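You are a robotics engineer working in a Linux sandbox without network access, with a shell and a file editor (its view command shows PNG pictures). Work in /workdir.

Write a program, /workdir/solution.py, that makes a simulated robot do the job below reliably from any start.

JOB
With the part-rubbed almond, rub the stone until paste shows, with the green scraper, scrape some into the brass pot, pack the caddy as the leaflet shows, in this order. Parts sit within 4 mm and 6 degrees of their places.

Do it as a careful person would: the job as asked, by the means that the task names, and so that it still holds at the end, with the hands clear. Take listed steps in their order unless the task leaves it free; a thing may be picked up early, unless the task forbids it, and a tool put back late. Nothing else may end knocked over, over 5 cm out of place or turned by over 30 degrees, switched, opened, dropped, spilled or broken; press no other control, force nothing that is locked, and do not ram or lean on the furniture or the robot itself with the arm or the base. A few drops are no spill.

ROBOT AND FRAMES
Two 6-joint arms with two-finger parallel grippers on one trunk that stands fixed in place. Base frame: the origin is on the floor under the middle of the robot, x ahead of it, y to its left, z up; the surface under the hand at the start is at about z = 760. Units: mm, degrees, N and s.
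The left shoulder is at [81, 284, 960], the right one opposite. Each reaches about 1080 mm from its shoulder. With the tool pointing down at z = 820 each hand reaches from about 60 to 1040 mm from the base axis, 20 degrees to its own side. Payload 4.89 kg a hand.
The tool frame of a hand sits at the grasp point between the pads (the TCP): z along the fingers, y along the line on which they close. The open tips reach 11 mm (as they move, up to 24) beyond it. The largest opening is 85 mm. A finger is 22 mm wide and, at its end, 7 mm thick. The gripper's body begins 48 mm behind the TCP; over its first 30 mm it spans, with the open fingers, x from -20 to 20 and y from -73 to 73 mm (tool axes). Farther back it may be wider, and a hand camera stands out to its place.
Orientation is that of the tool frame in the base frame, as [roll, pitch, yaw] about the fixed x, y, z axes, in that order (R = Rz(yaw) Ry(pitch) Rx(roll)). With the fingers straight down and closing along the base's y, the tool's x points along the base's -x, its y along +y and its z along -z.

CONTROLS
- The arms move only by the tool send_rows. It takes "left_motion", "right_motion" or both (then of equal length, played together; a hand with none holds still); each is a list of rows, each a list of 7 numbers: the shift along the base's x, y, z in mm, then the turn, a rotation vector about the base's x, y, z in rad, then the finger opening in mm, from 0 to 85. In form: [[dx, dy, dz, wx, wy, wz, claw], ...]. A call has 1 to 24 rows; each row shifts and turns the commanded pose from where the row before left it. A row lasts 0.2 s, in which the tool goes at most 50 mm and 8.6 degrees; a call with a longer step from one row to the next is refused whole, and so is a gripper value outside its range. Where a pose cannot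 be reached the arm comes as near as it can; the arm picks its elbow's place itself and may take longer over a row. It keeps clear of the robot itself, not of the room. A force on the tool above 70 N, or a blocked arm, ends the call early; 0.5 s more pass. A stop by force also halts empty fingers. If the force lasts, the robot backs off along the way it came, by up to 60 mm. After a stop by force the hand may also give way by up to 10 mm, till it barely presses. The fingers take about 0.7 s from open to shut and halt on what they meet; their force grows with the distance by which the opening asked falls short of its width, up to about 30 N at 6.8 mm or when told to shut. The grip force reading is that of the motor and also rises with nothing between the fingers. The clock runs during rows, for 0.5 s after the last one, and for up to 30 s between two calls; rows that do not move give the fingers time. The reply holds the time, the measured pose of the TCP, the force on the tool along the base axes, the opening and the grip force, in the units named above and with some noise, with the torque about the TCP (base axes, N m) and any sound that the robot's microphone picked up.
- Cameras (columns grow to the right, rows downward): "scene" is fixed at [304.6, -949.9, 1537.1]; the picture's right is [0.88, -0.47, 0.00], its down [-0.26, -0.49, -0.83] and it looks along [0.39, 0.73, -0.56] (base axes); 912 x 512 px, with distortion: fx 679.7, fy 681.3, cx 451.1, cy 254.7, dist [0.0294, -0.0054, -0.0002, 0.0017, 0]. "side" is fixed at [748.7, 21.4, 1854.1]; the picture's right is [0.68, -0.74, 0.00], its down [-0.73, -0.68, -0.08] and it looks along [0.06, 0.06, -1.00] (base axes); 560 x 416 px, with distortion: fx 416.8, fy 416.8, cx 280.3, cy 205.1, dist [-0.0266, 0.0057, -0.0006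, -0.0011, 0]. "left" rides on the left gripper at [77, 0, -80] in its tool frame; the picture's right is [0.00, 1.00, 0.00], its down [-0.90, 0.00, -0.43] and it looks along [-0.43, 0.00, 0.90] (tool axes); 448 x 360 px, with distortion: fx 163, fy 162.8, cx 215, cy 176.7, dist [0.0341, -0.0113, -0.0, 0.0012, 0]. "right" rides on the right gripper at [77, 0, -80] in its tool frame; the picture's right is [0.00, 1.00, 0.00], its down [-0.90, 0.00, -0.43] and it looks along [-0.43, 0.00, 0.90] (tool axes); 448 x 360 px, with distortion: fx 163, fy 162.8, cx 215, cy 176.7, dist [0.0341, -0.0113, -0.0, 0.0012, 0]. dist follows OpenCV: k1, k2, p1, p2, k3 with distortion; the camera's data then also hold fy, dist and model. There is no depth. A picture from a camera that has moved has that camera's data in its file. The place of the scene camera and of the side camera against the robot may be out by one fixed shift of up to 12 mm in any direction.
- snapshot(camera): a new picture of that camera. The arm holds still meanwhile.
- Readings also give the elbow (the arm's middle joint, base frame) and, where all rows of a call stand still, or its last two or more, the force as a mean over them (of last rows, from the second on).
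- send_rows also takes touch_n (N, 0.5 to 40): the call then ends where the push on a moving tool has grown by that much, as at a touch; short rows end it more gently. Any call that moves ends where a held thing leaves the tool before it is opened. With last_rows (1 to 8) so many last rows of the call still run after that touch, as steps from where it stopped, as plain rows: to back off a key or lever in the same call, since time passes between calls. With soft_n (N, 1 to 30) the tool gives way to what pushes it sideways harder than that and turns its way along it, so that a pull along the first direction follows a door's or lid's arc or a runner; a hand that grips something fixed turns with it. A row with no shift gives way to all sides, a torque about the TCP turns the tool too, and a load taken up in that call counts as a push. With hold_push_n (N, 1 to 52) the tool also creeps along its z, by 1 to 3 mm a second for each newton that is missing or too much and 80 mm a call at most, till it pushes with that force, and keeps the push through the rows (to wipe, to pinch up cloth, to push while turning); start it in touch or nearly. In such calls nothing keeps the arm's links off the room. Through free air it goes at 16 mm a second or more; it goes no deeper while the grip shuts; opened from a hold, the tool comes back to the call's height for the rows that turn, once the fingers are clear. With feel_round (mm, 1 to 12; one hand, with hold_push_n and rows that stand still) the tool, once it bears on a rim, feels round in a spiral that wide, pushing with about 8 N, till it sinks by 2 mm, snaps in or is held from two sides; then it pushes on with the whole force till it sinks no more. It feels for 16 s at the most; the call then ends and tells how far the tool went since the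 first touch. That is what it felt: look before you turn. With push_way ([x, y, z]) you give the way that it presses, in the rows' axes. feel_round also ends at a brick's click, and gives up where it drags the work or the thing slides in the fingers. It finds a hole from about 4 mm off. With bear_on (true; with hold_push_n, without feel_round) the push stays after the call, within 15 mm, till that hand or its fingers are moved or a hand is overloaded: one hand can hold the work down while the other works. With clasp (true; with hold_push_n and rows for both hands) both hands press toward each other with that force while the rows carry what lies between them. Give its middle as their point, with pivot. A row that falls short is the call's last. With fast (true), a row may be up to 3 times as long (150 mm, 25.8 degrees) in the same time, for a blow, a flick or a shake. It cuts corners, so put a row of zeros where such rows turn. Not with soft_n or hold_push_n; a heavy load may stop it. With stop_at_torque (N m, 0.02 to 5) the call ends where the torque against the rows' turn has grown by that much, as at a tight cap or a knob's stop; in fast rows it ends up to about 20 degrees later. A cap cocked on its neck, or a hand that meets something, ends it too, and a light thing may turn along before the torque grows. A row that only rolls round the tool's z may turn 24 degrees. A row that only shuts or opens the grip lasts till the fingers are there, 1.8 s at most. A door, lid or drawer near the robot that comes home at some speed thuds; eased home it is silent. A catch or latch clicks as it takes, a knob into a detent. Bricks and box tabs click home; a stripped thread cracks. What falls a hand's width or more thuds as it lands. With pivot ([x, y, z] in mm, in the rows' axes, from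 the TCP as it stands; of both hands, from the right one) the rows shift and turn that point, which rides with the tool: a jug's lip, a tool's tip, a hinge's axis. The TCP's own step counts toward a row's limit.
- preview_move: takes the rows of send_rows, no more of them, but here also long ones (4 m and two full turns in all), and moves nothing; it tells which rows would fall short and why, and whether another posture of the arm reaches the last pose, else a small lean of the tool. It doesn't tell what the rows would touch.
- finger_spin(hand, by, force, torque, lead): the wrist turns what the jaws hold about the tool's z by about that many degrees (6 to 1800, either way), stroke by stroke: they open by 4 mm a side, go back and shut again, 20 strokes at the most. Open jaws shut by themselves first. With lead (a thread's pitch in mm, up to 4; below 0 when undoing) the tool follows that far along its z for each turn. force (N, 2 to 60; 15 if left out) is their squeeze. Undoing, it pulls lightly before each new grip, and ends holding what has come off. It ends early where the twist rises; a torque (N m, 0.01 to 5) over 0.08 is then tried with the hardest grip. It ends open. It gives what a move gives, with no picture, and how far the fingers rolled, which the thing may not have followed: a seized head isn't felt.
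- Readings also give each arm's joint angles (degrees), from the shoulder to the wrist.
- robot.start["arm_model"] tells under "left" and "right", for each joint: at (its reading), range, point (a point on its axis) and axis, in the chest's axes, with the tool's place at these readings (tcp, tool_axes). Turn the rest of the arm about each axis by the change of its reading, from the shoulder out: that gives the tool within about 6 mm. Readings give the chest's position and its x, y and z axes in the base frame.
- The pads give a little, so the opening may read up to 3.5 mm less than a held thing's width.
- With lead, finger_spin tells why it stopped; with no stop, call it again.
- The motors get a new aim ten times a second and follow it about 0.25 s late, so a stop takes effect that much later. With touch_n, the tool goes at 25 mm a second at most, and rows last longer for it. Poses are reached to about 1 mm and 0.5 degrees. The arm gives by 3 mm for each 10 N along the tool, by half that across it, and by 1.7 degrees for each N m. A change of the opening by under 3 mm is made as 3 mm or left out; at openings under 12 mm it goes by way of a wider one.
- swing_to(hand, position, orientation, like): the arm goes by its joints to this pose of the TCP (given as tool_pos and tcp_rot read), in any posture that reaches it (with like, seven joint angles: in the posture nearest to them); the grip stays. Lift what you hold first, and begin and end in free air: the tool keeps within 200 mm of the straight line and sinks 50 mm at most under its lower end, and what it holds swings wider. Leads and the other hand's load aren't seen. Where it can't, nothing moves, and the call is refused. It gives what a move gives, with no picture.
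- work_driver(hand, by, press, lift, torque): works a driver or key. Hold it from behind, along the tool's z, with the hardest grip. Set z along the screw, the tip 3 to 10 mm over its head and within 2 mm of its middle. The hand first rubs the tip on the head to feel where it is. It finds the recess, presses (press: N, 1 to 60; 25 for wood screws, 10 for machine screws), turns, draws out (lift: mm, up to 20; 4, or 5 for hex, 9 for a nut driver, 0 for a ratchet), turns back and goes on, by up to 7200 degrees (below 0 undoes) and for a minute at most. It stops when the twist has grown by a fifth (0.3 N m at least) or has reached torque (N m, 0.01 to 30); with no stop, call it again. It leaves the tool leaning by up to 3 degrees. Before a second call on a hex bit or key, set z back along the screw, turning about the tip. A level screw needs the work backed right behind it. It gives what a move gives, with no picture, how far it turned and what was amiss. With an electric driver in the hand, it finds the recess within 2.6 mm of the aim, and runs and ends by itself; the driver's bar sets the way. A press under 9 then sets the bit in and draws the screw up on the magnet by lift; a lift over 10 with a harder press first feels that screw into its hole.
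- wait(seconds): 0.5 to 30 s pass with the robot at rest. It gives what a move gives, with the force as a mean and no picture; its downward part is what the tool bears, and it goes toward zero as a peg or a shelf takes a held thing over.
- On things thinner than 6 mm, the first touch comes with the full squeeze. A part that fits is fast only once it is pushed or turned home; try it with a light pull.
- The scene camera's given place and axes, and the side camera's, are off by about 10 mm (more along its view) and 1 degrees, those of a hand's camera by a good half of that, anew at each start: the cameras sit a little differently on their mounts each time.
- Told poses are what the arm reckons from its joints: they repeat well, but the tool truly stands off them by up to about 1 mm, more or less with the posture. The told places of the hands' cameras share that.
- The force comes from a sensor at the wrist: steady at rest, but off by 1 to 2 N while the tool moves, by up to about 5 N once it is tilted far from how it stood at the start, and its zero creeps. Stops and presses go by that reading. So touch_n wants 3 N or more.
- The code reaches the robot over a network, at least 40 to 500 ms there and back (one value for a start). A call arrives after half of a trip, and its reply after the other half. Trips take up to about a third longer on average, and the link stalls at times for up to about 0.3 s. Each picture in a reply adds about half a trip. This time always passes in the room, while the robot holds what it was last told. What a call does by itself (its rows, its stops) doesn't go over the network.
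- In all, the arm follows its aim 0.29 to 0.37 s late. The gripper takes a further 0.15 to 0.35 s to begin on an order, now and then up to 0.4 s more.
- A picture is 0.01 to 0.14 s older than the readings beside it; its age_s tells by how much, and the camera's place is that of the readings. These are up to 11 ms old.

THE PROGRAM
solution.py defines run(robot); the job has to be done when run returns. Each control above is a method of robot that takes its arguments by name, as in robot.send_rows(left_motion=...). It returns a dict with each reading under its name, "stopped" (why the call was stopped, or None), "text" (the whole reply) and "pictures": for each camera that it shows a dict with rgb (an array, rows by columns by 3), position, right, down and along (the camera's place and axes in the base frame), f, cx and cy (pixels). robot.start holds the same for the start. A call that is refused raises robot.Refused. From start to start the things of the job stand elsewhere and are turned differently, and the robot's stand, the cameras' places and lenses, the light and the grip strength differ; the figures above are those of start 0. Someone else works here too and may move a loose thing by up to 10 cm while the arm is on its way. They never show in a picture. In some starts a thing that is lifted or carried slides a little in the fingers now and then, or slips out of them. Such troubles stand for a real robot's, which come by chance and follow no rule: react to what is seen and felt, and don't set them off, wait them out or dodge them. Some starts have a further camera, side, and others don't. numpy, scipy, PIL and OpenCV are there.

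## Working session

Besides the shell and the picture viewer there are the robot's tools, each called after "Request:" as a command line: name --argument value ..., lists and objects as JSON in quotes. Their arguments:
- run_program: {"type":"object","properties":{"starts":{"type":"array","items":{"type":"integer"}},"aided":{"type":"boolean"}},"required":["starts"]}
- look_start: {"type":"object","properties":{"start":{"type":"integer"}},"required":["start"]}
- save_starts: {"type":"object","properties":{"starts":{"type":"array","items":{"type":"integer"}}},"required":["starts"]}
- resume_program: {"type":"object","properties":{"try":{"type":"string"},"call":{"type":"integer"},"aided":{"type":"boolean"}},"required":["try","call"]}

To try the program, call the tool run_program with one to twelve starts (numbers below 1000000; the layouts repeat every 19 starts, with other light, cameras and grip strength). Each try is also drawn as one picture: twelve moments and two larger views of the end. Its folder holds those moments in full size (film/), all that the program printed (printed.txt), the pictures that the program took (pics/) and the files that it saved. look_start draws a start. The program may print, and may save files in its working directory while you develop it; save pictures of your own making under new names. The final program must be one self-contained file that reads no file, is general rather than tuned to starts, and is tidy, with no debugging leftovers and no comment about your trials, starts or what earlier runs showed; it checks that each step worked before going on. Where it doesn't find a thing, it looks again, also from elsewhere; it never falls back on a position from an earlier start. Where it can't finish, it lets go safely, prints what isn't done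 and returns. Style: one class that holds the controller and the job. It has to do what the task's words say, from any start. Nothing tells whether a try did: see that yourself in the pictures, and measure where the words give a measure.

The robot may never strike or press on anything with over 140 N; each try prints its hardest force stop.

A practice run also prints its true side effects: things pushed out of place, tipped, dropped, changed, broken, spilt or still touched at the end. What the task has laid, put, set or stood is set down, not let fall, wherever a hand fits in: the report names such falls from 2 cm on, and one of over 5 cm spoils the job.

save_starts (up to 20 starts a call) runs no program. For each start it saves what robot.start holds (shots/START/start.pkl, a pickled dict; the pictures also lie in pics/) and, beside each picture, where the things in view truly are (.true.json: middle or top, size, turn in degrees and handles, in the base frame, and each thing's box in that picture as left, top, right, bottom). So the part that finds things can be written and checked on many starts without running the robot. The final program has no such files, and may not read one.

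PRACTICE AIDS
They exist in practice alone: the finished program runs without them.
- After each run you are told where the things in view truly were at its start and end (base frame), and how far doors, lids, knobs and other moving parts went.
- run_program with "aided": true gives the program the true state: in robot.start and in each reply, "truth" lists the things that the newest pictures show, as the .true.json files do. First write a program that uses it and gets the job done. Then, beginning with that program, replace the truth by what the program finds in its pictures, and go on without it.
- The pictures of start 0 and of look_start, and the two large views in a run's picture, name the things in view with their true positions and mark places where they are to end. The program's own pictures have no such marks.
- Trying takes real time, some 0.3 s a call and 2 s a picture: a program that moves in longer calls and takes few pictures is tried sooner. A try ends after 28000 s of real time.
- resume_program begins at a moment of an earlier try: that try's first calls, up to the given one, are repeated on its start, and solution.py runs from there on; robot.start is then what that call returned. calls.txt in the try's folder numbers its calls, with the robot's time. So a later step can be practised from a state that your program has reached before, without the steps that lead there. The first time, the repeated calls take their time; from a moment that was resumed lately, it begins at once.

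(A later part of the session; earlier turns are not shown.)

```bash
cd /workdir && cat src/a_base.py
```

```text
"""Rubs the almond to paste on the stone, scrapes paste into the pot and packs the caddy.

Poses are 4 x 4 matrices in the base frame; lengths are in mm, angles in degrees.
A thing's own frame lies in the middle of its underside, with x along its length.
"""
from itertools import product
from types import SimpleNamespace

import cv2
import numpy as np
from scipy import ndimage
from scipy.optimize import least_squares
from scipy.spatial.distance import cdist
from scipy.spatial.transform import Rotation

TABLE_Z, BOARD_Z, WALL_Z, STONE_Z, POT_FLOOR_Z = 760.0, 770.0, 776.0, 775.2, 764.0
SIDE = {"left": 1, "right": -1}
OTHER = {"left": "right", "right": "left"}
CAMERA = np.array([77.0, 0.0, -80.0])


# ------------------------------------------------------------------ geometry

def turn(axis, angle):
    return Rotation.from_euler(axis, angle, degrees=True).as_matrix()


def frame(axes, origin):
    pose = np.eye(4)
    pose[:3, :3], pose[:3, 3] = axes, origin
    return pose


def level(xy, z, yaw=0.0):
    return frame(turn("z", yaw), [xy[0], xy[1], z])


def moved(pose, shift):
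    return frame(pose[:3, :3], pose[:3, 3] + shift)


def raised(pose, height):
    return moved(pose, [0.0, 0.0, height])


def apply(pose, points):
    return np.asarray(points, float) @ pose[:3, :3].T + pose[:3, 3]


def way(angle):
    return np.array([np.cos(np.radians(angle)), np.sin(np.radians(angle)), 0.0])


def bearing(vector):
    return np.degrees(np.arctan2(vector[1], vector[0]))


def wrap(angle, period=360.0):
    return (angle + period / 2) % period - period / 2


def apart(a, b):
    """Horizontal distance between two poses."""
    return np.linalg.norm(a[:2, 3] - b[:2, 3])


# ------------------------------------------------------------------ arm and hand

def tool_pose(point, heading, lean=0.0, at=(0.0, 0.0, 0.0)):
    """The pose that puts the tool's point `at` on `point`. The camera faces along `heading`,
    and the fingers point down and by `lean` toward `heading`."""
    axes = turn("z", heading) @ np.diag([-1.0, 1.0, -1.0]) @ turn("y", -lean)
    return frame(axes, np.asarray(point, float) - axes @ at)


def tip_length(gap):
    """How far the fingertips reach beyond the TCP at this opening."""
    return np.sqrt(57.5 ** 2 - (gap / 2 - 5.5) ** 2) - 33.2


def shoulder(hand):
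    return np.array([60.0, 420.0 * SIDE[hand], 960.0])


def outward(hand, point):
    return bearing(np.asarray(point)[:2] - shoulder(hand)[:2])


def arm_plane(hand, pose):
    """Bearing of the arm's upright plane, the direction of the wrist link and its inner end."""
    wrist = pose[:3, 3] - 242.0 * pose[:3, 2] - shoulder(hand)
    plane = bearing(wrist) + SIDE[hand] * np.degrees(np.arcsin(127.0 / max(np.hypot(*wrist[:2]), 127.0)))
    link = np.cross(pose[:3, 2], way(plane + 90))
    link /= np.linalg.norm(link)
    return plane, link, wrist - 100.0 * link + 127.0 * SIDE[hand] * way(plane + 90)


def reaches(hand, *poses):
    for pose in poses:
        _, link, inner = arm_plane(hand, pose)
        if not 280 < np.linalg.norm(inner) < 811 or link @ pose[:3, 0] > np.cos(np.radians(14)):
            return False
    return True


def heading_and_tilt(hand, pose):
    """The heading is counted so that the way between two of them never crosses the wrist's stop."""
    axis = np.cross([0.0, 0.0, -1.0], pose[:3, 2])
    tilt = axis / max(np.linalg.norm(axis), 1e-9) * np.arctan2(np.linalg.norm(axis), -pose[2, 2])
    upright = Rotation.from_rotvec(-tilt).as_matrix()
    middle = bearing(upright @ arm_plane(hand, pose)[1])
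    return middle + wrap(bearing(upright @ -pose[:3, 0]) - middle), tilt


def path_steps(hand, poses, pace):
    """Shifts and turns of at most `pace` mm and 8 degrees that lead through the poses."""
    steps = []
    for start, goal in zip(poses, poses[1:]):
        (heading0, tilt0), (heading1, tilt1) = heading_and_tilt(hand, start), heading_and_tilt(hand, goal)
        shift = goal[:3, 3] - start[:3, 3]
        angle = abs(heading1 - heading0) + np.degrees(np.linalg.norm(tilt1 - tilt0))
        count = int(max(np.linalg.norm(shift) / pace, angle / 8)) + 1
        turns = [Rotation.from_rotvec(tilt0 + (tilt1 - tilt0) * t)
                 * Rotation.from_euler("z", heading0 + (heading1 - heading0) * t, degrees=True)
                 for t in np.linspace(0, 1, count + 1)]
        steps += [np.r_[shift / count, (after * before.inv()).as_rotvec()] for before, after in zip(turns, turns[1:])]
    return steps


def hand_balls(poses, gap):
    """Balls (x, y, z, radius) that cover a nearly shut hand, its camera and its wrist at these poses."""
    finger = [(6, 4, 19, 5.5), (6, 5, 9, 6.5), (6, 9, -2, 8), (6, 17, -15, 8), (6, 25, -26, 8), (13, 8, -20, 8),
              (13, 8, -35, 8), (2, 34, -39, 9), (2, 43, -52, 9), (5, 51, -66, 9), (2, 18, -68, 21)]
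    balls = [(ahead * x, side * (gap / 2 + y), z, r) for x, y, z, r in finger for side in (-1, 1) for ahead in (-1, 1)]
    balls += [(-45, y, z, 15) for y in (-9, 9) for z in (-96, -110)]
    balls += [(0, 0, -120, 42), (0, 0, -155, 42), (0, 0, -195, 45), (0, 0, -245, 60), (84, 0, -102, 27)]
    balls = np.array(balls, float)
    return np.vstack([np.c_[apply(pose, balls[:, :3]), balls[:, 3]] for pose in poses])


def clearance(one, other):
    return (cdist(one[:, :3], other[:, :3]) - one[:, 3:] - other[:, 3]).min()


# ------------------------------------------------------------------ the things

def prism(stations, bottom, top):
    """Corners of an upright prism; stations are (x, half width)."""
    return np.array([(x, side * y, z) for x, y in stations for side in (-1, 1) for z in (bottom, top)], float)


def disc(radius, bottom, top):
    return np.array([radius * way(a) + [0, 0, z] for a in range(0, 360, 8) for z in (bottom, top)])


def spindle(stations, middle, squash=1.0, boxy=1.0):
    """Points on a rounded body along x; stations are (x, half width)."""
    ring = np.array([way(a)[:2] for a in range(0, 360, 15)])
    ring = np.sign(ring) * np.abs(ring) ** boxy
    return np.array([(x, r * c, max(middle + squash * r * s, 0.0)) for x, r in stations for c, s in ring])


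def oval(length, width):
    angles = np.radians(np.arange(0, 181, 12))
    return list(zip(length / 2 * np.cos(angles), width / 2 * np.sin(angles)))


def kind(hue, solids, period, pace=15, skew=0, **more):
    """hue: log(R/G) and log(G/B) against the table's; period: the turn after which it looks the same;
    pace: how far it is carried in one row; skew: the pads' angle to its length at which it lies firm between them."""
    points = np.vstack(solids)
    return SimpleNamespace(hue=np.array(hue), solids=solids, period=period, height=points[:, 2].max(),
                           radius=np.hypot(points[:, 0], points[:, 1]).max(), pace=pace, skew=skew, **more)


def rolled(part, angle):
    """The change of pose by which a part rolls about its length."""
    return frame(turn("x", angle), [0, 0, part.height / 2]) @ level((0, 0), -part.height / 2)


# In the leaflet's order. sure: the share of its outline that must be seen to know it, lying free or fallen;
# width: between the pads; shut: the opening asked, wider for what is brittle;
# hold: where along its length it is gripped; tips: the fingertips' height on it;
# slot: its place in the caddy's frame; wall: how far it sinks into that place.
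PARTS = {
    "pot": kind((0.36, 1.2), [np.vstack([disc(25.5, 23, 25), disc(21, 0, 1)])], 0,
                sure=(0.5, 0.3), width=52, shut=46, hold=0, tips=12.5, slot=(108, 12, 10), wall=9),
    "lid": kind((0.31, 1.05), [disc(26.4, 4.5, 6), disc(7, 6, 26)], 0,
                sure=(0.65, 0.45), width=14, shut=0, hold=0, tips=14, slot=(108, 12, 30), wall=6),
    "nutmeg": kind((0.35, 0.43), [spindle(oval(25.5, 19.5), 8, 0.93)], 180, pace=8, skew=14.5,
                   sure=(0.8, 0.72), width=19, shut=16.2, hold=0, tips=3.8, slot=(40, 28, 10), wall=4),
    "turmeric": kind((0.38, 0.95), [spindle([(-27, 1.5), (-25, 4.6), (-17, 6.8), (14, 6.7), (22, 5.2), (27, 1.8)],
                                            6.5)], 180,
                     sure=(0.65, 0.45), width=14, shut=11.3, hold=0, tips=1.8, slot=(4, -37, 10), wall=6),
    "sandalwood": kind((0.31, 0.58), [spindle([(-42.7, 6.6), (-38, 8), (-24, 9.1), (24, 9.1), (38, 8), (42.7, 6.6)],
                                              8.5, 0.93, 0.5)], 180,
                       sure=(0.65, 0.45), width=18.5, shut=14, hold=0, tips=2, slot=(-96, -37, 10), wall=6),
    "scraper": kind((-0.76, 0.63), [prism([(-60, 6.9), (12, 6.9)], 0, 13.7),
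                                    prism([(12, 7), (28, 10), (60, 10)], 0, 1.5)], 360,
                    sure=(0.65, 0.45), width=14, shut=0, hold=-8, tips=1.8, slot=(-78, 2, 10), wall=6),
    "spatula": kind((0.5, 0.0), [prism([(-63, 5.3), (22, 5.3)], 0, 7.5),
                                 prism([(22, 5.3), (39, 11.5), (57, 11.5), (61, 9.5), (63, 5.5)], 0, 2)], 360,
                    sure=(0.65, 0.45), width=11, shut=6, hold=-8, tips=1.5, slot=(-75, 41, 10), wall=6),
}
ALMOND = kind((0.52, 0.72), [spindle(oval(23.3, 11.4), 3.5, 0.6)], 180)
CADDY = kind((0.44, 0.55), [prism([(-149.3, 59.4), (149.3, 59.4)], 0, 10)], 180)
# The caddy's lettering: middle of the ink, length, and the part that covers it.
LABELS = [((-77.1, 40.8), 56, "spatula"), ((-78.1, 2.0), 56, "scraper"), ((-97.6, -37.7), 47, "sandalwood"),
          ((4.2, -37.4), 53, "turmeric"), ((40.1, 1.9), 43, None), ((107.9, -25.9), 36, None)]
TABLE_HUES = [np.zeros(2)]
WOOD_HUES = [CADDY.hue, 0.72 * CADDY.hue]
STONE_HUES = [np.array([0.12, 0.55]), np.array([0.05, 0.22])]


# ------------------------------------------------------------------ pictures

def hue_of(rgb):
    log = np.log(np.maximum(rgb, 0) + 0.025)
    return np.stack([log[..., 0] - log[..., 1], log[..., 1] - log[..., 2]], axis=-1)


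def make_view(picture, mount):
    """A picture scaled so that the table is (1, 1, 1), with its camera's data."""
    rgb = np.asarray(picture["rgb"], np.float32)
    told = frame(np.transpose([picture[k] for k in ("right", "down", "along")]), picture["position"])
    lens = np.array([[picture["f"], 0, picture["cx"]], [0, picture.get("fy", picture["f"]), picture["cy"]], [0, 0, 1]])
    view = SimpleNamespace(rgb=rgb, told=told, pose=remount(told, mount), lens=lens,
                           dist=np.array(picture.get("dist", np.zeros(5)), float))
    colours = sample(view, grid(level((780, np.clip(told[1, 3], -300, 300)), TABLE_Z), 240, 300, 6)).reshape(-1, 3)
    colours = colours[colours.min(axis=1) > 50]
    hues, middle, table = hue_of(colours / 160), np.array([-0.1, -0.15]), np.array([155.0, 172.0, 200.0])
    for window in (0.16, 0.12, 0.1):
        near = np.linalg.norm(hues - middle, axis=1) < window
        if near.sum() > 20:
            middle, table = np.median(hues[near], axis=0), np.median(colours[near], axis=0)
    view.rgb = (rgb / table).astype(np.float32)
    return view


def remount(told, mount):
    return told @ frame(Rotation.from_rotvec(np.radians(mount[3:])).as_matrix(), mount[:3])


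def grid(pose, half_x, half_y, step):
    x, y = np.meshgrid(step * np.arange(-round(half_x / step), round(half_x / step) + 1),
                       step * np.arange(-round(half_y / step), round(half_y / step) + 1))
    return apply(pose, np.dstack([x, y, np.zeros_like(x)]))


def sample(view, points):
    """The colours seen at a two-dimensional array of points; black outside the picture."""
    local = apply(np.linalg.inv(view.pose), points)
    x, y = (local[..., i] / np.maximum(local[..., 2], 1e-3) for i in (0, 1))
    k1, k2, p1, p2, k3 = view.dist
    r2 = x * x + y * y
    gain = 1 + r2 * (k1 + r2 * (k2 + r2 * k3))
    column = view.lens[0, 0] * (x * gain + 2 * p1 * x * y + p2 * (r2 + 2 * x * x)) + view.lens[0, 2]
    row = view.lens[1, 1] * (y * gain + p1 * (r2 + 2 * y * y) + 2 * p2 * x * y) + view.lens[1, 2]
    column, row = (np.where(r2 < 3.5, v, -9).astype(np.float32) for v in (column, row))
    return cv2.remap(view.rgb, column, row, cv2.INTER_LINEAR)


def along_ray(eye, points, z):
    """Where the rays from the eye through the points meet the height z."""
    return eye + (points - eye) * ((z - eye[2]) / (points[..., 2] - eye[2]))[..., None]


def likeness(rgb, hue):
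    """From 0 to 1: how well colours agree with a hue, which blur may have thinned with the table's."""
    size = np.linalg.norm(hue)
    seen = hue_of(rgb)
    along, across = seen @ hue / size, seen @ [-hue[1], hue[0]] / size
    miss = along - np.clip(along, 0.62 * size, 1.25 * size)
    return np.exp(-0.5 * ((miss / (0.12 * size)) ** 2 + (across / (0.03 + 0.07 * size)) ** 2)).astype(np.float32)


def is_table(rgb):
    return (np.linalg.norm(hue_of(rgb), axis=-1) < 0.13) & (rgb.min(axis=-1) > 0.4)


def spot(view, thing, centre, half_x, half_y, step, count=3):
    """Rough poses, best first, at which a patch of the thing's colour and shape lies round `centre`."""
    points = grid(raised(centre, 0.6 * thing.height), half_x, half_y, step)
    like = likeness(sample(view, points), thing.hue)
    rim = max(2, round(5 / step))
    half = int(thing.radius / step) + rim + 2
    yaws = np.arange(0, thing.period or 1, np.clip(round(90 * step / thing.radius), 3, 15))
    best, best_yaw = np.zeros_like(like), np.zeros_like(like)
    for yaw in yaws:
        shape = np.zeros((2 * half + 1,) * 2, np.uint8)
        for solid in thing.solids:
            corners = (solid @ turn("z", yaw).T)[:, :2] / step + half
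            cv2.fillConvexPoly(shape, cv2.convexHull(np.int32(np.round(corners * 8))), 1, shift=3)
        border = cv2.dilate(shape, cv2.getStructuringElement(cv2.MORPH_ELLIPSE, (2 * rim + 1,) * 2)) - shape
        score = cv2.filter2D(like, -1, np.float32(shape / shape.sum() - border / border.sum()),
                             borderType=cv2.BORDER_CONSTANT)
        best_yaw[score > best] = yaw
        best = np.maximum(best, score)
    found = []
    while len(found) < count and best.max() > 0.22:
        peak = np.unravel_index(best.argmax(), best.shape)
        found.append(level(points[peak], centre[2, 3], bearing(centre[:, 0]) + float(best_yaw[peak])))
        best[np.linalg.norm(points - points[peak], axis=2) < max(thing.radius, 20)] = 0
    return found


def outline(eye, thing, pose):
    """Points on the thing's silhouette, cast onto the level of its middle, and their outward normals."""
    z = pose[2, 3] + thing.height / 2
    hulls = [cv2.convexHull(np.float32(along_ray(eye, apply(pose, solid), z)[:, :2]))[:, 0] for solid in thing.solids]
    points, normals = [], []
    for hull in hulls:
        sides = np.roll(hull, -1, axis=0) - hull
        lengths = np.linalg.norm(sides, axis=1)
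        ends = np.cumsum(lengths)
        for run in np.arange(0.3, ends[-1], thing.radius / 30 + 0.7):
            i = np.searchsorted(ends, run)
            point = hull[i] + sides[i] * (1 - (ends[i] - run) / lengths[i])
            if all(other is hull or cv2.pointPolygonTest(other, tuple(map(float, point)), True) < -1.5
                   for other in hulls):
                points.append([*point, z])
                normals.append([sides[i, 1] / lengths[i], -sides[i, 0] / lengths[i], 0])
    return np.array(points), np.array(normals)


def edge_offsets(view, points, normals, hue, ground, span):
    """How far along each normal the thing's hue gives way to the ground's; NaN where it does not."""
    steps = np.arange(-span - 3, span + 3.01, 0.25)
    rgb = sample(view, points[:, None] + normals[:, None] * steps[:, None])
    share = (hue_of(rgb) - ground) @ (hue - ground) / np.sum((hue - ground) ** 2)
    clipped = ndimage.uniform_filter1d(np.clip(share, 0, 1), 7, axis=1)
    at = 12 + (clipped[:, 6:-18] - clipped[:, 18:-6]).argmax(axis=1)
    lines, window = np.arange(len(points))[:, None], at[:, None] + np.arange(-12, 13)
    share, rgb = share[lines, window], rgb[lines, window]
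    inner, outer = share[:, :6].mean(axis=1), share[:, -6:].mean(axis=1)
    filled = np.clip((share - outer[:, None]) / np.maximum(inner - outer, 0.1)[:, None], 0.15, 0.85)
    offsets = steps[at] + 0.25 * ((filled - 0.5) / 0.7).sum(axis=1)
    clear = (inner - outer > 0.45) & (inner > 0.55) & (rgb[:, -6:].max(axis=2).min(axis=1) > 0.22)
    clear &= np.linalg.norm(hue_of(rgb[:, -4:].mean(axis=1)) - ground, axis=1) < 0.1 + 0.12 * np.linalg.norm(hue)
    return np.where(clear, offsets, np.nan)


def fit(view, thing, pose, grounds=TABLE_HUES, spans=(6, 3, 2)):
    """Refines a pose on the silhouette. Gives the pose, the share of the outline that agrees with it,
    and by how much the silhouette is larger than it should be."""
    for span in spans:
        points, normals = outline(view.pose[:3, 3], thing, pose)
        offsets = np.full(len(points), np.nan)
        for ground in grounds:
            offsets = np.where(np.isnan(offsets), edge_offsets(view, points, normals, thing.hue, ground, span), offsets)
        seen = np.isfinite(offsets)
        if seen.sum() < 8:
            return pose, 0.0, 0.0
        arms, normals, offsets = points[seen] - pose[:3, 3], normals[seen], offsets[seen]
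        axes = turn("z", bearing(pose[:, 0]))
        slopes = np.c_[normals @ axes[:, :2], np.cross(arms, normals)[:, 2] / thing.radius, np.ones(len(arms))]
        stiffness = np.diag([0.02, 0.02, 0.02 if thing.period else 1e6, 0.02])
        weights = np.ones(len(arms))
        for scale in (2.0, 1.5, 1.0, 0.7, 0.5, 0.5):
            weighted = slopes.T * weights
            change = np.linalg.solve(weighted @ slopes + stiffness, weighted @ offsets)
            misses = offsets - slopes @ change
            weights = 1 / (1 + (misses / scale) ** 2)
        pose = frame(turn("z", np.degrees(change[2] / thing.radius)) @ pose[:3, :3],
                     pose[:3, 3] + axes[:, :2] @ change[:2])
    return pose, np.sum(np.abs(misses) < 1.0) / len(seen), change[3]


def fits(view, thing, centre, half, grounds, lifts=(0,)):
    """What `fit` gives for each patch within `half` of `centre`, best first."""
    patches = spot(view, thing, centre, half + thing.radius, half + thing.radius, 1 if thing.radius < 20 else 2)
    found = [fit(view, thing, rough @ level((0, 0), lift, flip), grounds)
             for rough, flip, lift in product(patches, (0, 180) if thing.period == 360 else (0,), lifts)]
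    return sorted(found, key=lambda each: -each[1])


def measure(view, thing, centre, half, grounds=TABLE_HUES, least=0.55):
    """The pose of the thing within `half` of `centre` in a near picture, or None."""
    return next((pose for pose, agrees, larger in fits(view, thing, centre, half, grounds)
                 if agrees > least and -1.3 < larger < 1.1), None)


def measure_fallen(view, part, centre, taken):
    """The pose of a part that may lie or lean on something, but not at a place that is taken; or None."""
    smallest = -1.3 if part.period else -2.2    # a round part that leans looks smaller
    for pose, agrees, larger in fits(view, part, centre, 90, TABLE_HUES + WOOD_HUES + STONE_HUES, (0, 6)):
        if agrees > part.sure[1] and smallest < larger < 1.1 and all(apart(pose, place) > 12 for place in taken):
            return pose
    return None


def find_labels(view, caddy, covered=(), margin=3.5):
    """The caddy's labels that are wholly in view: their number and their direction in the camera's frame."""
    found = []
    for number, (middle, length, cover) in enumerate(LABELS):
        place, whole = caddy @ level(middle, BOARD_Z - TABLE_Z), cover not in covered
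        for extra in (margin, margin, margin, 3.5, 3.5):
            points = grid(place, length / 2 + extra, 4.5 + extra, 0.5)
            rgb = sample(view, points) + 0.01
            wood = (rgb[..., 0] > 1.28 * rgb[..., 2]) & (rgb[..., 0] > 1.05 * rgb[..., 1])
            pale = rgb[..., 2] / rgb[..., 0]
            ink = np.clip(pale - np.percentile(pale, 30) - 0.025, 0, None) * wood
            whole = whole and ink.mean() > 0.01
            if whole:
                place = frame(place[:3, :3], np.tensordot(ink, points, 2) / ink.sum())
        if whole and wood.mean() > 0.99 and ink.mean() > 0.03:
            found.append((number, apply(np.linalg.inv(view.pose), place[:3, 3])))
    return found


def label_misses(camera, labels, caddy):
    """Weighted misses of seen labels from their places; along a word its middle is less sure."""
    misses = []
    for number, ray in labels:
        seen = apply(np.linalg.inv(caddy), along_ray(camera[:3, 3], apply(camera, ray), BOARD_Z))
        misses += list((seen[:2] - LABELS[number][0]) / [1.5 if LABELS[number][2] == "turmeric" else 0.6, 0.25])
    return misses


def find_caddy(view, centre, half_x, half_y, covered=()):
    """The caddy's pose from its outline, turned so that its lettering fits; None if it is not in view."""
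    for rough in spot(view, CADDY, centre, half_x, half_y, 5):
        pose, agrees, _ = fit(view, CADDY, rough, spans=(12, 8, 8))
        ink = []
        for turned in (pose, pose @ level((0, 0), 0, 180)):
            patches = [sample(view, grid(turned @ level(middle, 10), length / 2, 7, 1)) + 0.01
                       for middle, length, cover in LABELS if cover not in covered]
            pale = np.concatenate([(rgb[..., 2] / rgb[..., 0]).ravel() for rgb in patches])
            ink.append((np.mean(np.clip(pale - 0.38, 0, 0.2) * (pale < 0.72)), turned))
        if agrees > 0.15 and max(ink[0][0], ink[1][0]) > 0.012:
            return max(ink, key=lambda pair: pair[0])[1]
    return None


def refine_caddy(view, caddy, covered):
    """The caddy's exact pose from its outline and lettering in a near picture, or None if it is not there."""
    edged, agrees, _ = fit(view, CADDY, caddy, spans=(8, 3, 2))
    labels = find_labels(view, edged, covered, 7)
    if agrees < 0.2 or not labels:
        return None

    def misses(change):
        return np.r_[label_misses(view.pose, labels, edged @ level(change[:2], 0, change[2])),
                     change / [2.0, 0.6, 0.15]]

    solved = least_squares(misses, np.zeros(3), loss="soft_l1")
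    return edged @ level(solved.x[:2], 0, solved.x[2]) if np.median(np.abs(solved.fun)) < 2 else None


def stone_like(rgb):
    hue = hue_of(rgb)
    return (hue[..., 1] > 0.11) & (hue[..., 0] > -0.08) & (rgb[..., 1] > 0.42)


def find_stone(view, centre, half_x, half_y):
    """The middle of the pale stone with its olive patch in the dark plate, or None."""
    step = 3
    points = grid(level(centre[:2, 3], STONE_Z), half_x, half_y, step)
    rgb = sample(view, points)
    hue = hue_of(rgb)
    olive = (hue[..., 1] > 0.32) & (hue[..., 1] < 0.8) & (np.abs(hue[..., 0] - 0.13) < 0.09)
    dark = (rgb[..., 1] > 0) & (rgb[..., 1] < 0.55) & (np.linalg.norm(hue, axis=2) < 0.35)
    radius = np.linalg.norm(grid(np.eye(4), 90, 90, step), axis=2)
    shares = [cv2.filter2D(np.float32(mask), -1, np.float32(zone / zone.sum()), borderType=cv2.BORDER_CONSTANT)
              for mask, zone in ((stone_like(rgb) | olive, radius < 54), (dark, (radius > 66) & (radius < 82)),
                                 (olive, radius < 54))]
    score = shares[0] * shares[1] * np.clip(shares[2] / 0.12, 0, 1)
    if score.max() < 0.3:
        return None
    return level(points[np.unravel_index(score.argmax(), score.shape)], STONE_Z)


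def refine_stone(view, stone):
    """The stone's exact middle, and the points of its edge that are in view, counted from that middle."""
    rays, runs = np.array([way(angle) for angle in range(0, 360, 5)]), np.arange(35.0, 80.0)
    middle = stone[:3, 3].copy()
    for _ in range(2):
        rgb = sample(view, middle + rays[:, None] * runs[:, None])
        green = hue_of(rgb)[..., 0] < -0.25
        ends = (~stone_like(rgb) & (hue_of(rgb)[..., 1] < 0.25) | green).argmax(axis=1)
        hidden = green[np.arange(len(rays)), np.minimum(ends + 3, len(runs) - 1)]
        edge = (middle + rays * runs[ends][:, None])[(ends > 0) & ~hidden, :2]
        if len(edge) < 25:
            return None, None
        middle[:2] = least_squares(lambda centre: np.linalg.norm(edge - centre, axis=1) - 60, middle[:2],
                                   loss="cauchy", f_scale=3).x
    return level(middle, STONE_Z), edge - middle[:2]


def stone_creep(first, last, stone):
    """How far the stone has moved between two pictures from about the same place."""
    before, after = (refine_stone(view, stone)[0] for view in (first, last))
    return 0.0 if before is None or after is None else apart(before, after)


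def free_shifts(view, stone):
    """Shifts toward the robot by which the stone's plate can slide over bare table."""
    points = grid(level(stone[:2, 3], TABLE_Z), 240, 240, 2)
    plate = np.linalg.norm(points - points[120, 120], axis=2) < 108
    bare = ndimage.median_filter(is_table(sample(view, points)) | plate, 3)
    room, shifts = 2 * ndimage.distance_transform_edt(bare), []
    for angle in range(110, 251, 10):
        runs = np.outer(np.arange(32, 133, 4), way(angle))
        columns, rows, _ = np.int32(120.5 + runs / 2).T
        shifts += list(runs[np.logical_and.accumulate(room[rows, columns] > 93)][::-5])
    return shifts


def room_for_caddy(view, caddy, shift):
    """Whether the table is bare where the caddy would come to stand."""
    points = grid(moved(caddy, shift), 156, 66, 2)
    new = (np.abs(apply(np.linalg.inv(caddy), points))[..., :2] > (166, 68)).any(axis=2)
    return is_table(sample(view, points))[new].mean() > 0.99


def lies_in_hand(view, scraper):
    """Whether the held scraper's handle ends where it should; it does not once it has tipped in the fingers."""
    green = hue_of(sample(view, grid(scraper @ level((-60, 0), 13), 24, 2, 1)))[..., 0] < -0.3
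    return 0.1 < green.mean() < 0.85


def blade_offset(view, scraper):
    """How far to the left of its handle the lying scraper's blade appears."""
    greens = [np.clip(-hue_of(sample(view, grid(scraper @ level((x, 0), 7), 7, 18, 0.5)))[..., 0] - 0.1, 1e-6, 0.4)
              for x in (-5, 28)]
    handle, blade = (0.5 * ndimage.center_of_mass(green)[0] for green in greens)
    return blade - handle


def paste_on_blade(view, scraper):
    hue = hue_of(sample(view, grid(scraper @ level((53, 0), 2), 4, 7, 1)))
    return np.mean((hue[..., 0] > -0.25) & (hue[..., 1] > 0.1)) > 0.04


def paste_in_pot(view, pot):
    """The width of the grey dab on the pot's floor."""
    points = grid(raised(pot, 5), 16, 16, 0.5)
    grey = (hue_of(sample(view, points))[..., 1] < 0.55) & (np.linalg.norm(points - points[32, 32], axis=2) < 16)
    return np.sqrt(grey.sum() / np.pi)


def sits(view, name, caddy):
    """Whether a picture from above shows the part in its place in the caddy."""
    part = PARTS[name]
    slot = caddy @ level(part.slot[:2], part.slot[2])
    if name == "nutmeg":    # nearly as brown as the wood, but greyer and more shaded
        body = sample(view, grid(raised(slot, 12), 6, 5, 1))
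        wood = sample(view, grid(caddy @ level((3, 25), 10), 10, 15, 1))
        shades = sample(view, grid(raised(slot, 12), 8, 12, 1))[..., 0]
        greyer = (hue_of(wood.mean(axis=(0, 1))) - hue_of(body.mean(axis=(0, 1))))[0]
        return greyer > 0.025 and shades.std() > 0.24 * shades.mean()
    if name == "lid" and paste_in_pot(view, raised(slot, -20)) > 8:
        return False
    pose, agrees, _ = fit(view, part, slot, WOOD_HUES, (4, 2))
    return agrees > 0.36 and apart(pose, slot) < 4 and abs(wrap(bearing(pose[:, 0]) - bearing(slot[:, 0]))) < 5
```

```bash
cd /workdir && cat src/b_plan.py && sed -n 1,330p src/c_job.py
```

```text
# ------------------------------------------------------------------ plans

NEST_GAP = 8.6          # the almond wedges between fingertips this far apart
HOLD_GAP = 13.0
RUB_FORCE = 4.5
RUB_SWING = 15.0
RUBS, LEAST_RUBS = 40, 10       # of four strokes to and fro each
LEAST_DAB, GOOD_DAB = 10.0, 18.0
FINGERTIP = (11.0, 0.0, 24.3)
BLADE_EDGE = (60.0, 0.0, 0.0)
CADDY_SHIFT = np.array([-42.0, 0.0, 0.0])
WORK_AREA = level((760, -80), TABLE_Z)
LOOKOUTS = (600, -250), (600, 200), (760, -150), (740, 350), (480, -550), (450, 450), (720, -600), (450, -50)


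def best(options):
    """The rest of the option whose first item is the greatest, or None."""
    return max(options, key=lambda option: option[0])[1:] if options else None


def stretch(hand, poses):
    return max(np.linalg.norm(arm_plane(hand, pose)[2]) for pose in poses)


def plan_grip(name, pose, goal=None, hands=tuple(SIDE), headings=(0, 180)):
    """The hand and grip, as upright and easy as can be, that reach a part and its goal; or None."""
    part, options = PARTS[name], []
    ends = [pose] if goal is None else [pose, goal if part.period else frame(pose[:3, :3], goal[:3, 3])]
    for lean in (0, 8, -8, 16, -16, 24, -24):
        tips = (part.hold, 0, part.tips + 11 * abs(np.sin(np.radians(lean))))
        for hand in hands:
            for heading in headings if part.period else range(0, 360, 15):
                grip = tool_pose(tips, heading + part.skew, lean, (0, 0, tip_length(part.width)))
                poses = [raised(end @ grip, height) for end in ends for height in (0, 70)]
                if reaches(hand, *poses):
                    twist = max(abs(heading_and_tilt(hand, each)[0]) for each in poses)
                    options.append((-stretch(hand, poses) - 0.5 * twist - 40 * abs(lean), hand, grip))
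    return best(options)


def plan_scraper_grip(pose):
    """The scraper is held with its blade under the camera, by the hand on the pot's side if that reaches it."""
    hand = "right" if plan_grip("scraper", pose, None, ("right",)) else "left"
    return plan_grip("scraper", pose, None, (hand,), (180,))


def press_pose(stone, edge, place, side):
    """The pose that sets the fingertips near the stone's edge at the bearing `place`, the hand leaning to `side`."""
    near = edge[np.abs(wrap(bearing(edge.T) - place)) < 15]
    radius = np.linalg.norm(near, axis=1).min() if len(near) > 2 else 50
    return tool_pose(stone[:3, 3] + (min(radius, 59) - 11) * way(place), side + 180, 44, FINGERTIP)


def plan_hold(hand, stone, edge, obstacles):
    """The room that is left, and the pose in which this hand holds the stone down farthest from the obstacles.
    Spare room is spent on holding nearer the middle, where the plate turns less easily."""
    options = []
    for place in SIDE[hand] * np.arange(70, 191, 10):
        for side in SIDE[hand] * np.arange(90, 171, 10):
            pose = press_pose(stone, edge, place, side)
            if abs(place - side) <= 30 and reaches(hand, pose, raised(pose, 50)):
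                room = clearance(hand_balls([pose], HOLD_GAP), obstacles)
                options.append((room - 0.02 * abs(place - side), room, place, pose))
    if not options:
        return -np.inf, None
    room, place, pose = best(options)
    inner = (moved(pose, -inset * way(place)) for inset in (12, 8, 4))
    return room, next((each for each in inner if reaches(hand, each, raised(each, 50))
                       and clearance(hand_balls([each], HOLD_GAP), obstacles) > 9), pose)


def waiting_pose(hand, work, hold):
    """A pose beside the hand's work that leaves the other hand room to come down on the stone."""
    holder = hand_balls([raised(hold, height) for height in (0, 30, 60)], HOLD_GAP)
    poses = [moved(work, 95 * way(SIDE[hand] * angle) + [0, 0, 35]) for angle in (120, 100, 80)]
    return max(poses, key=lambda pose: (reaches(hand, pose), min(clearance(holder, hand_balls([pose], 17)), 30)))


def nest_pose(point, heading, lean):
    """The pose in which an almond at this point sits between the fingertips: at their middle or low corners."""
    return tool_pose([point[0], point[1], STONE_Z + 2.5], heading, lean, (np.clip(2 * lean, -12, 12), 0, 24.2))


def plan_rub(stone, edge, almond):
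    """Which hand rubs and how, where the almond is left afterwards, and where the other hand holds the stone."""
    plans = [SimpleNamespace(hand=None, worth=-np.inf)]
    start, across = almond[:3, 3], almond[:3, 1] * np.sign(almond[1, 1])
    central = start + across * ((stone[:3, 3] - start) @ across)
    for hand, flip, (patch, aside) in product(SIDE, (0, 180), ((-7, -36), (-7, 23), (0, -31), (0, 31))):
        plan = SimpleNamespace(hand=hand, heading=bearing(almond[:, 0]) + flip,
                               patch=central + patch * across, aside=central + aside * across)
        points = start, plan.aside, plan.patch - RUB_SWING * across, plan.patch + RUB_SWING * across
        for plan.lean in sorted(range(-24, 25, 3), key=abs):
            poses = [raised(nest_pose(point, plan.heading, plan.lean), up) for point in points for up in (0, 20)]
            if reaches(hand, *poses):
                room, plan.hold = plan_hold(OTHER[hand], stone, edge, hand_balls(poses, NEST_GAP + 2))
                plan.worth = (min(3 * room - 12, room, 10) - 2 * abs(plan.lean) - 0.5 * patch - 0.03 * aside
                              + 0.5 * way(plan.heading)[0] - 0.5 * max(stretch(hand, poses) - 802, 0))
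                plans += [plan] if room > -2 else []
                break
    return max(plans, key=lambda plan: plan.worth)


def plan_scrape(hand, grip, stone, edge, middle, almond, swings):
    """Strokes of the blade that cover the rubbed patch and spare the almond, and where the other hand holds the stone.
    Their direction is one of the swings, which comes first in the answer."""
    body = np.zeros((0, 3)) if almond is None else apply(almond, ALMOND.solids[0][::6])
    options = []
    for swing, slope in product(swings, (32, 38, 44, 50)):
        heading = outward(hand, middle) - SIDE[hand] * swing
        ahead, across = way(heading), way(heading + 90)
        strokes, covered = [], 0
        for lane in (0, -13, 13):
            points = middle + lane * across + np.outer(np.arange(22, -25, -2), ahead)
            poses = [blade_pose(grip, point, heading, slope) for point in points]
            free = [reaches(hand, pose) and np.linalg.norm(point - stone[:3, 3]) < 38
                    and not np.any((np.abs((body - point) @ across) < 12.5) & (np.abs((body - point) @ ahead - 3) < 7))
                    for point, pose in zip(points, poses)]
            for piece, in ndimage.find_objects(ndimage.label(free)[0]):
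                if len(poses[piece]) > 6:
                    strokes.append((poses[piece][0], poses[piece][-1]))
                    covered += len(poses[piece])
        if strokes:
            swept = [moved(first, share * (last - first)[:3, 3] + [0, 0, height])
                     for (first, last), share, height in product(strokes, (0, 0.5, 1), (0, 15))]
            obstacles = np.vstack([hand_balls(swept, 14), np.c_[body, np.full(len(body), -4)]]
                                  + [[*apply(pose @ np.linalg.inv(grip), (55, 0, 0)), 9] for pose in swept])
            room, hold = plan_hold(OTHER[hand], stone, edge, obstacles)
            if room > 0:
                options.append((covered + 4 * min(room, 7) - 0.3 * abs(slope - 38), swing, strokes, hold))
    return best(options)


def blade_pose(grip, point, heading, slope):
    """The pose that sets the blade's edge on a point, the handle rising by `slope` toward `heading`."""
    inside = np.linalg.inv(grip)
    return tool_pose(point, heading, slope - np.degrees(np.arcsin(inside[2, 0])), apply(inside, BLADE_EDGE))


# ------------------------------------------------------------------ the job

class Job:
    """Controller and job. A step that goes wrong raises RuntimeError and is tried again."""

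    def __init__(self, robot):
        self.robot = robot
        self.readings = robot.start
        self.claw = {hand: 85.0 for hand in SIDE}
        self.mount = {hand: np.zeros(6) for hand in SIDE}
        self.held = {hand: None for hand in SIDE}       # (name, tool pose in the part's frame)
        self.steadying = None                           # the hand that holds the stone down
        self.waiting = None                             # where the other hand is clear of it
        self.places = {}                                # where each thing was last known to be
        self.homes = {}                                 # where each part last lay free on the table
        self.edge = None                                # of the stone, from its middle
        self.patch = None                               # what was rubbed, from the stone's middle
        self.slides = []                                # the stone's place before each slide
        self.room_made = False
        self.failed_swings = []                         # directions in which scraping broke off
        self.doubted = None                             # the pose that the last look did not bear out
        self.setbacks = 0                               # in the step at hand
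        self.view = None                                # the picture in which a thing was last located
        self.rubs_left = RUBS
        self.packed = []
        self.wide_views = [make_view(picture, np.zeros(6)) for picture in robot.start["pictures"].values()]

    def run(self):
        steps = [("find the caddy", self.survey), ("rub the stone", self.rub),
                 ("scrape paste into the pot", self.fill_pot), ("put the stone back", self.return_stone)]
        steps += [("pack the " + name, lambda name=name: self.pack(name)) for name in PARTS]
        undone, stuck = [], False
        for words, step in steps:
            if stuck or not self.attempt(words, step):
                undone.append(words)
                stuck = stuck or step != self.return_stone
        self.clear_hands()
        print("Not done: " + ", ".join(undone) if undone else "Done.")

    def attempt(self, words, step):
        for self.setbacks in range(10):
            try:
                step()
                return True
            except (RuntimeError, self.robot.Refused) as trouble:
                print(f"Trying to {words}: {trouble}")
                self.clear_hands()
        return False

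    def clear_hands(self):
        """Sets down what is held and takes both hands out of the way."""
        for _ in range(4):
            try:
                self.release_stone()
                for hand in SIDE:
                    if self.held[hand]:
                        self.set_down(hand)
                    self.park(hand)
                return
            except (RuntimeError, self.robot.Refused) as trouble:
                print(f"Clearing the hands: {trouble}")

    # -------------------------------------------------------------- moving

    def pose(self, hand):
        return frame(turn("xyz", self.readings[hand + "_tcp_rot"]), self.readings[hand + "_tool_pos"])

    def force(self, hand):
        return np.array(self.readings[hand + "_wrist_force"])

    def grips(self, hand, width):
        """Whether the fingers squeeze something of about this width."""
        return -8 < self.readings[hand + "_finger_gap"] - width < 5 and self.readings[hand + "_gripper_force"] > 1.5

    def send(self, hand, steps, **options):
        """Plays the steps and tells why they were stopped, if they were."""
        for first in range(0, len(steps), 24):
            rows = [[*map(float, np.r_[step, 0, 0, 0][:6]), float(self.claw[hand])] for step in steps[first:first + 24]]
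            self.readings = self.robot.send_rows(**{hand + "_motion": rows}, **options)
            if self.held[hand] and not self.grips(hand, PARTS[self.held[hand][0]].width):
                raise RuntimeError(f"the {self.forget_load(hand)} slipped out of the fingers")
            if self.readings["stopped"]:
                return self.readings["stopped"]
        return None

    def forget_load(self, hand):
        """Notes that the held part now lies under the hand, and tells its name."""
        (name, grip), self.held[hand] = self.held[hand], None
        lying = self.pose(hand) @ np.linalg.inv(grip)
        self.places[name] = level(lying[:2, 3], TABLE_Z, bearing(lying[:, 0]))
        return name

    def move(self, hand, *goals, pace=45):
        for _ in range(4):
            stopped = self.send(hand, path_steps(hand, [self.pose(hand), *goals], pace))
            if not stopped:
                return
            if "left the tool" not in stopped:
                break
        raise RuntimeError(stopped)

    def settle(self, hand, goal):
        """Takes out what is left of the way to a pose."""
        for _ in range(2):
            off = np.linalg.inv(goal) @ self.pose(hand)
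            if apart(goal, self.pose(hand)) > 0.5 or Rotation.from_matrix(off[:3, :3]).magnitude() > 0.007:
                self.move(hand, goal)

    def feel(self, hand, goal, pace=2.0, force=3):
        """Moves slowly toward the goal and tells whether something was touched on the way."""
        return bool(self.send(hand, path_steps(hand, [self.pose(hand), goal], pace), touch_n=force))

    def grip(self, hand, opening):
        self.claw[hand] = opening
        self.send(hand, [np.zeros(6)])

    def lowest(self, hand, pose):
        """Height of the lowest point of the fingers and of what they hold."""
        points = np.array([[-11, 0, 24], [11, 0, 24]], float)
        if self.held[hand]:
            name, grip = self.held[hand]
            points = np.vstack([points, apply(np.linalg.inv(grip), np.vstack(PARTS[name].solids))])
        return apply(pose, points)[:, 2].min()

    def at_height(self, hand, pose, height):
        return raised(pose, height - self.lowest(hand, pose))

    def clear_height(self, hand, *poses):
        """A height that is free along the way through these poses; things are carried no higher than they must be."""
        if not self.held[hand]:
            return TABLE_Z + 70
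        way_points = np.linspace(poses[0][:2, 3], poses[-1][:2, 3], 30)
        if "pot" in self.packed and np.linalg.norm(way_points - self.slot("pot")[:2, 3], axis=1).min() < 110:
            return TABLE_Z + (68 if "lid" in self.packed else 46)
        return TABLE_Z + 42

    def travel(self, hand, goal, opening=None):
        """Goes up, across and down to the goal, after the other hand has made way."""
        if self.steadying is None:
            self.park(OTHER[hand])
        self.cross(hand, goal, opening)

    def cross(self, hand, goal, opening=None, height=None):
        start = self.pose(hand)
        height = height or self.clear_height(hand, start, goal)
        over = [self.at_height(hand, pose, height) for pose in (start, goal) if self.lowest(hand, pose) < height - 2]
        if self.lowest(hand, start) < height - 15:
            self.move(hand, over.pop(0), pace=15)
        if opening is not None and not self.held[hand]:
            self.claw[hand] = opening
        self.move(hand, *over, *over[-1:], goal, pace=PARTS[self.held[hand][0]].pace if self.held[hand] else 45)

    def park(self, hand):
        rest = tool_pose((470, 590 * SIDE[hand], 1000), 0)
        if apart(self.pose(hand), rest) > 30:
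            self.cross(hand, rest, 85)

    # -------------------------------------------------------------- looking

    def snap(self, camera):
        picture = self.robot.snapshot(camera=camera)["pictures"][camera]
        return make_view(picture, self.mount.get(camera, np.zeros(6)))

    def look(self, hand, point, heading, height=175, aside=0.0):
        """A picture of a point on the table from as nearly above it as the arm allows."""
        eye = np.array([point[0], point[1], TABLE_Z + height])
        poses = (tool_pose(eye - short * way(heading + swing), heading + swing, lean, CAMERA + [0, aside, 0])
                 for short, lean in ((18, 0), (60, 0), (100, 12), (140, 25), (220, 25))
                 for swing in (0, 30, -30, 60, -60, 90, -90, 120, -120, 150, -150, 180))
        pose = next((pose for pose in poses if reaches(hand, pose)), None)
        if pose is None:
            raise RuntimeError("a thing lies out of reach")
        self.travel(hand, raised(pose, max(0, self.clear_height(hand, pose) - self.lowest(hand, pose))), 85)
        return self.snap(hand)

    def still_there(self, hand, thing, pose, least, within):
        """A last look from where the hand is, since someone may have moved the thing while it was on its way.
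        A thing that was doubted, and then found at the same place again, is not doubted twice."""
        seen, agrees, _ = fit(self.snap(hand), thing, pose)
        there = (agrees > least and apart(seen, pose) < within
                 or self.doubted is not None and apart(self.doubted, pose) < 2.5)
        self.doubted = None if there else pose
        return there

    def nearer_hand(self, pose):
        busy = [hand for hand in SIDE if self.held[hand]]
        return busy[0] if busy else "left" if pose[1, 3] > 0 else "right"

    def overviews(self):
        """The wide pictures at hand, then new ones from more and more places."""
        yield from list(self.wide_views)
        self.wide_views = []
        for x, y in LOOKOUTS:
            hand = self.nearer_hand(level((x, y), TABLE_Z))
            pose = tool_pose((x, y, TABLE_Z + 320), 0, 20 if x > 700 else 5, CAMERA)
            if reaches(hand, pose):
                self.travel(hand, pose, 85)
                self.wide_views.append(self.snap(hand))
                yield self.wide_views[-1]
        yield self.snap("scene")

    def search(self, name, rough, near):
        """Looks closely where a thing was last seen, then, with empty hands, wherever a wide picture hints at it."""
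        def guesses():
            yield from [self.places[name]] if name in self.places else []
            for view in [] if any(self.held.values()) else self.overviews():
                yield from (guess for guess in rough(view) if guess is not None)

        tried = []
        for guess in guesses():
            distance = min(np.linalg.norm(guess[:2, 3] - shoulder(hand)[:2]) for hand in SIDE)
            if 330 < distance < 1130 and all(apart(guess, other) > 45 for other in tried):
                tried.append(guess)
                found = near(guess)
                if found is not None and apart(found, guess) > 30:
                    found = near(found)
                if found is not None:
                    self.places[name] = found
                    return found
        raise RuntimeError(f"the {name} is not to be seen")

    def survey(self):
        self.locate_caddy()
        for hand in SIDE:
            self.calibrate(hand)

    def locate_caddy(self):
        def near(guess):
            hand = self.nearer_hand(guess)
            view = self.look(hand, guess[:3, 3], wrap(bearing(guess[:, 0]) + 90, 180), 175 if self.held[hand] else 250)
            return find_caddy(view, level(guess[:2, 3], TABLE_Z), 300, 300, self.packed)

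        return self.search("caddy", lambda view: [find_caddy(view, WORK_AREA, 360, 680, self.packed)], near)

    def calibrate(self, hand):
        """Finds how the hand's camera sits on its mount, from the caddy's lettering seen from four sides."""
        caddy = self.places["caddy"]
        across = wrap(bearing(caddy[:, 0]) + 90, 180)
        stands = ((across, 0), (across + 90, 60), (across + 25, 0), (across - 90, 60))
        views = [self.look(hand, caddy[:3, 3] - back * way(heading), heading) for heading, back in stands]
        told, mount, shift = [view.told for view in views], np.zeros(6), np.zeros(3)

        def misses(values):
            pose = caddy @ level(values[6:8], 0, values[8])
            return np.concatenate([values[:6] / [5, 5, 8, 0.6, 0.6, 0.6]]
                                  + [label_misses(remount(camera, values[:6]), seen, pose)
                                     for camera, seen in zip(told, labels)])

        for rough in (True, False, False):
            labels = []
            for view in views:
                view.pose, pose = remount(view.told, mount), caddy @ level(shift[:2], 0, shift[2])
                if rough:
                    pose = fit(view, CADDY, pose, spans=(20, 10, 8))[0]
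                labels.append(find_labels(view, pose, self.packed, 10 if rough else 5))
            solved = least_squares(misses, np.r_[mount, shift], loss="soft_l1")
            mount, shift = solved.x[:6], solved.x[6:]
        if sum(len(seen) >= 3 for seen in labels) < 3 or np.percentile(np.abs(solved.fun), 85) > 3:
            raise RuntimeError("the caddy's lettering does not agree between the pictures")
        self.mount[hand], self.places["caddy"] = mount, caddy @ level(shift[:2], 0, shift[2])

    def slot(self, name):
        x, y, z = PARTS[name].slot
        return self.places["caddy"] @ level((x, y), z)

    def see_slot(self, hand, name, heading, aside):
        """A near picture of a part's place; brings the caddy's pose up to date."""
        for _ in range(3):
            view = self.look(hand, self.slot(name)[:3, 3], heading, 165, aside)
            caddy = refine_caddy(view, self.places["caddy"], self.packed)
            if caddy is not None and apart(caddy, self.places["caddy"]) < 12:
                self.places["caddy"] = caddy
                return
            self.locate_caddy()
            aside = -aside
        raise RuntimeError("the caddy cannot be made out")

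    def on_table(self, pose):
        """Whether a part at this pose would lie clear of the caddy and the stone's plate."""
        x, y, _ = np.abs(apply(np.linalg.inv(self.places["caddy"]), pose[:3, 3]))
        return (x > 155 or y > 65) and not ("stone" in self.places and apart(pose, self.places["stone"]) < 90)

    def locate(self, name, planner):
        """The exact pose of a loose part, seen by the hand that `planner` would take it with."""
        part = PARTS[name]

        def near(guess):
            hand, grip = planner(guess) or (self.nearer_hand(guess), tool_pose(np.zeros(3), 0))
            self.view = self.look(hand, guess[:3, 3], heading_and_tilt(hand, guess @ grip)[0], 175,
                                  45 if self.held[hand] else 0)
            found = measure(self.view, part, level(guess[:2, 3], TABLE_Z), 110, TABLE_HUES, part.sure[0])
            if name in self.homes and (found is None or not self.on_table(found)):
                taken = [self.slot(other) for other in self.packed]
                found = measure_fallen(self.view, part, level(guess[:2, 3], BOARD_Z), taken)
            if found is not None and part.period == 180:
                found = level(found[:2, 3], found[2, 3], wrap(bearing(found[:, 0]), 180))
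            return found

        return self.search(name, lambda view: spot(view, part, WORK_AREA, 340, 660, 2.5), near)

    def scraper_roll(self, pose):
        """How the scraper has rolled in a fall: a quarter turn shows from above, a half turn from aside."""
        offset = blade_offset(self.view, pose)
        if abs(offset) > 4:
            return 90 * np.sign(offset)
        return 180 if blade_offset(self.look(self.nearer_hand(pose), apply(pose, (0, 85, 0)), 0), pose) < -0.5 else 0

    def locate_stone(self):
        """Finds the stone, and the almond if it shows on it."""
        def near(guess):
            hand = self.nearer_hand(guess)
            height, aside = (165, 85) if self.held[hand] else (190, 0)
            self.view = self.look(hand, guess[:3, 3], outward(hand, guess[:3, 3]), height, aside)
            stone = find_stone(self.view, guess, 200, 200)
            if stone is not None:
                stone, self.edge = refine_stone(self.view, stone)
            if stone is not None:
                self.places["almond"] = measure(self.view, ALMOND, stone, 50, STONE_HUES)
            return stone

        return self.search("stone", lambda view: [find_stone(view, WORK_AREA, 400, 660)], near)

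    # -------------------------------------------------------------- taking and setting down

    def pick(self, name, planner):
        """Takes a part from the table and tells which hand has it."""
        for _ in range(4):
            pose = self.locate(name, planner)
            plan = planner(pose)
            roll = self.scraper_roll(pose) if name == "scraper" and name in self.homes and self.setbacks else 0
```

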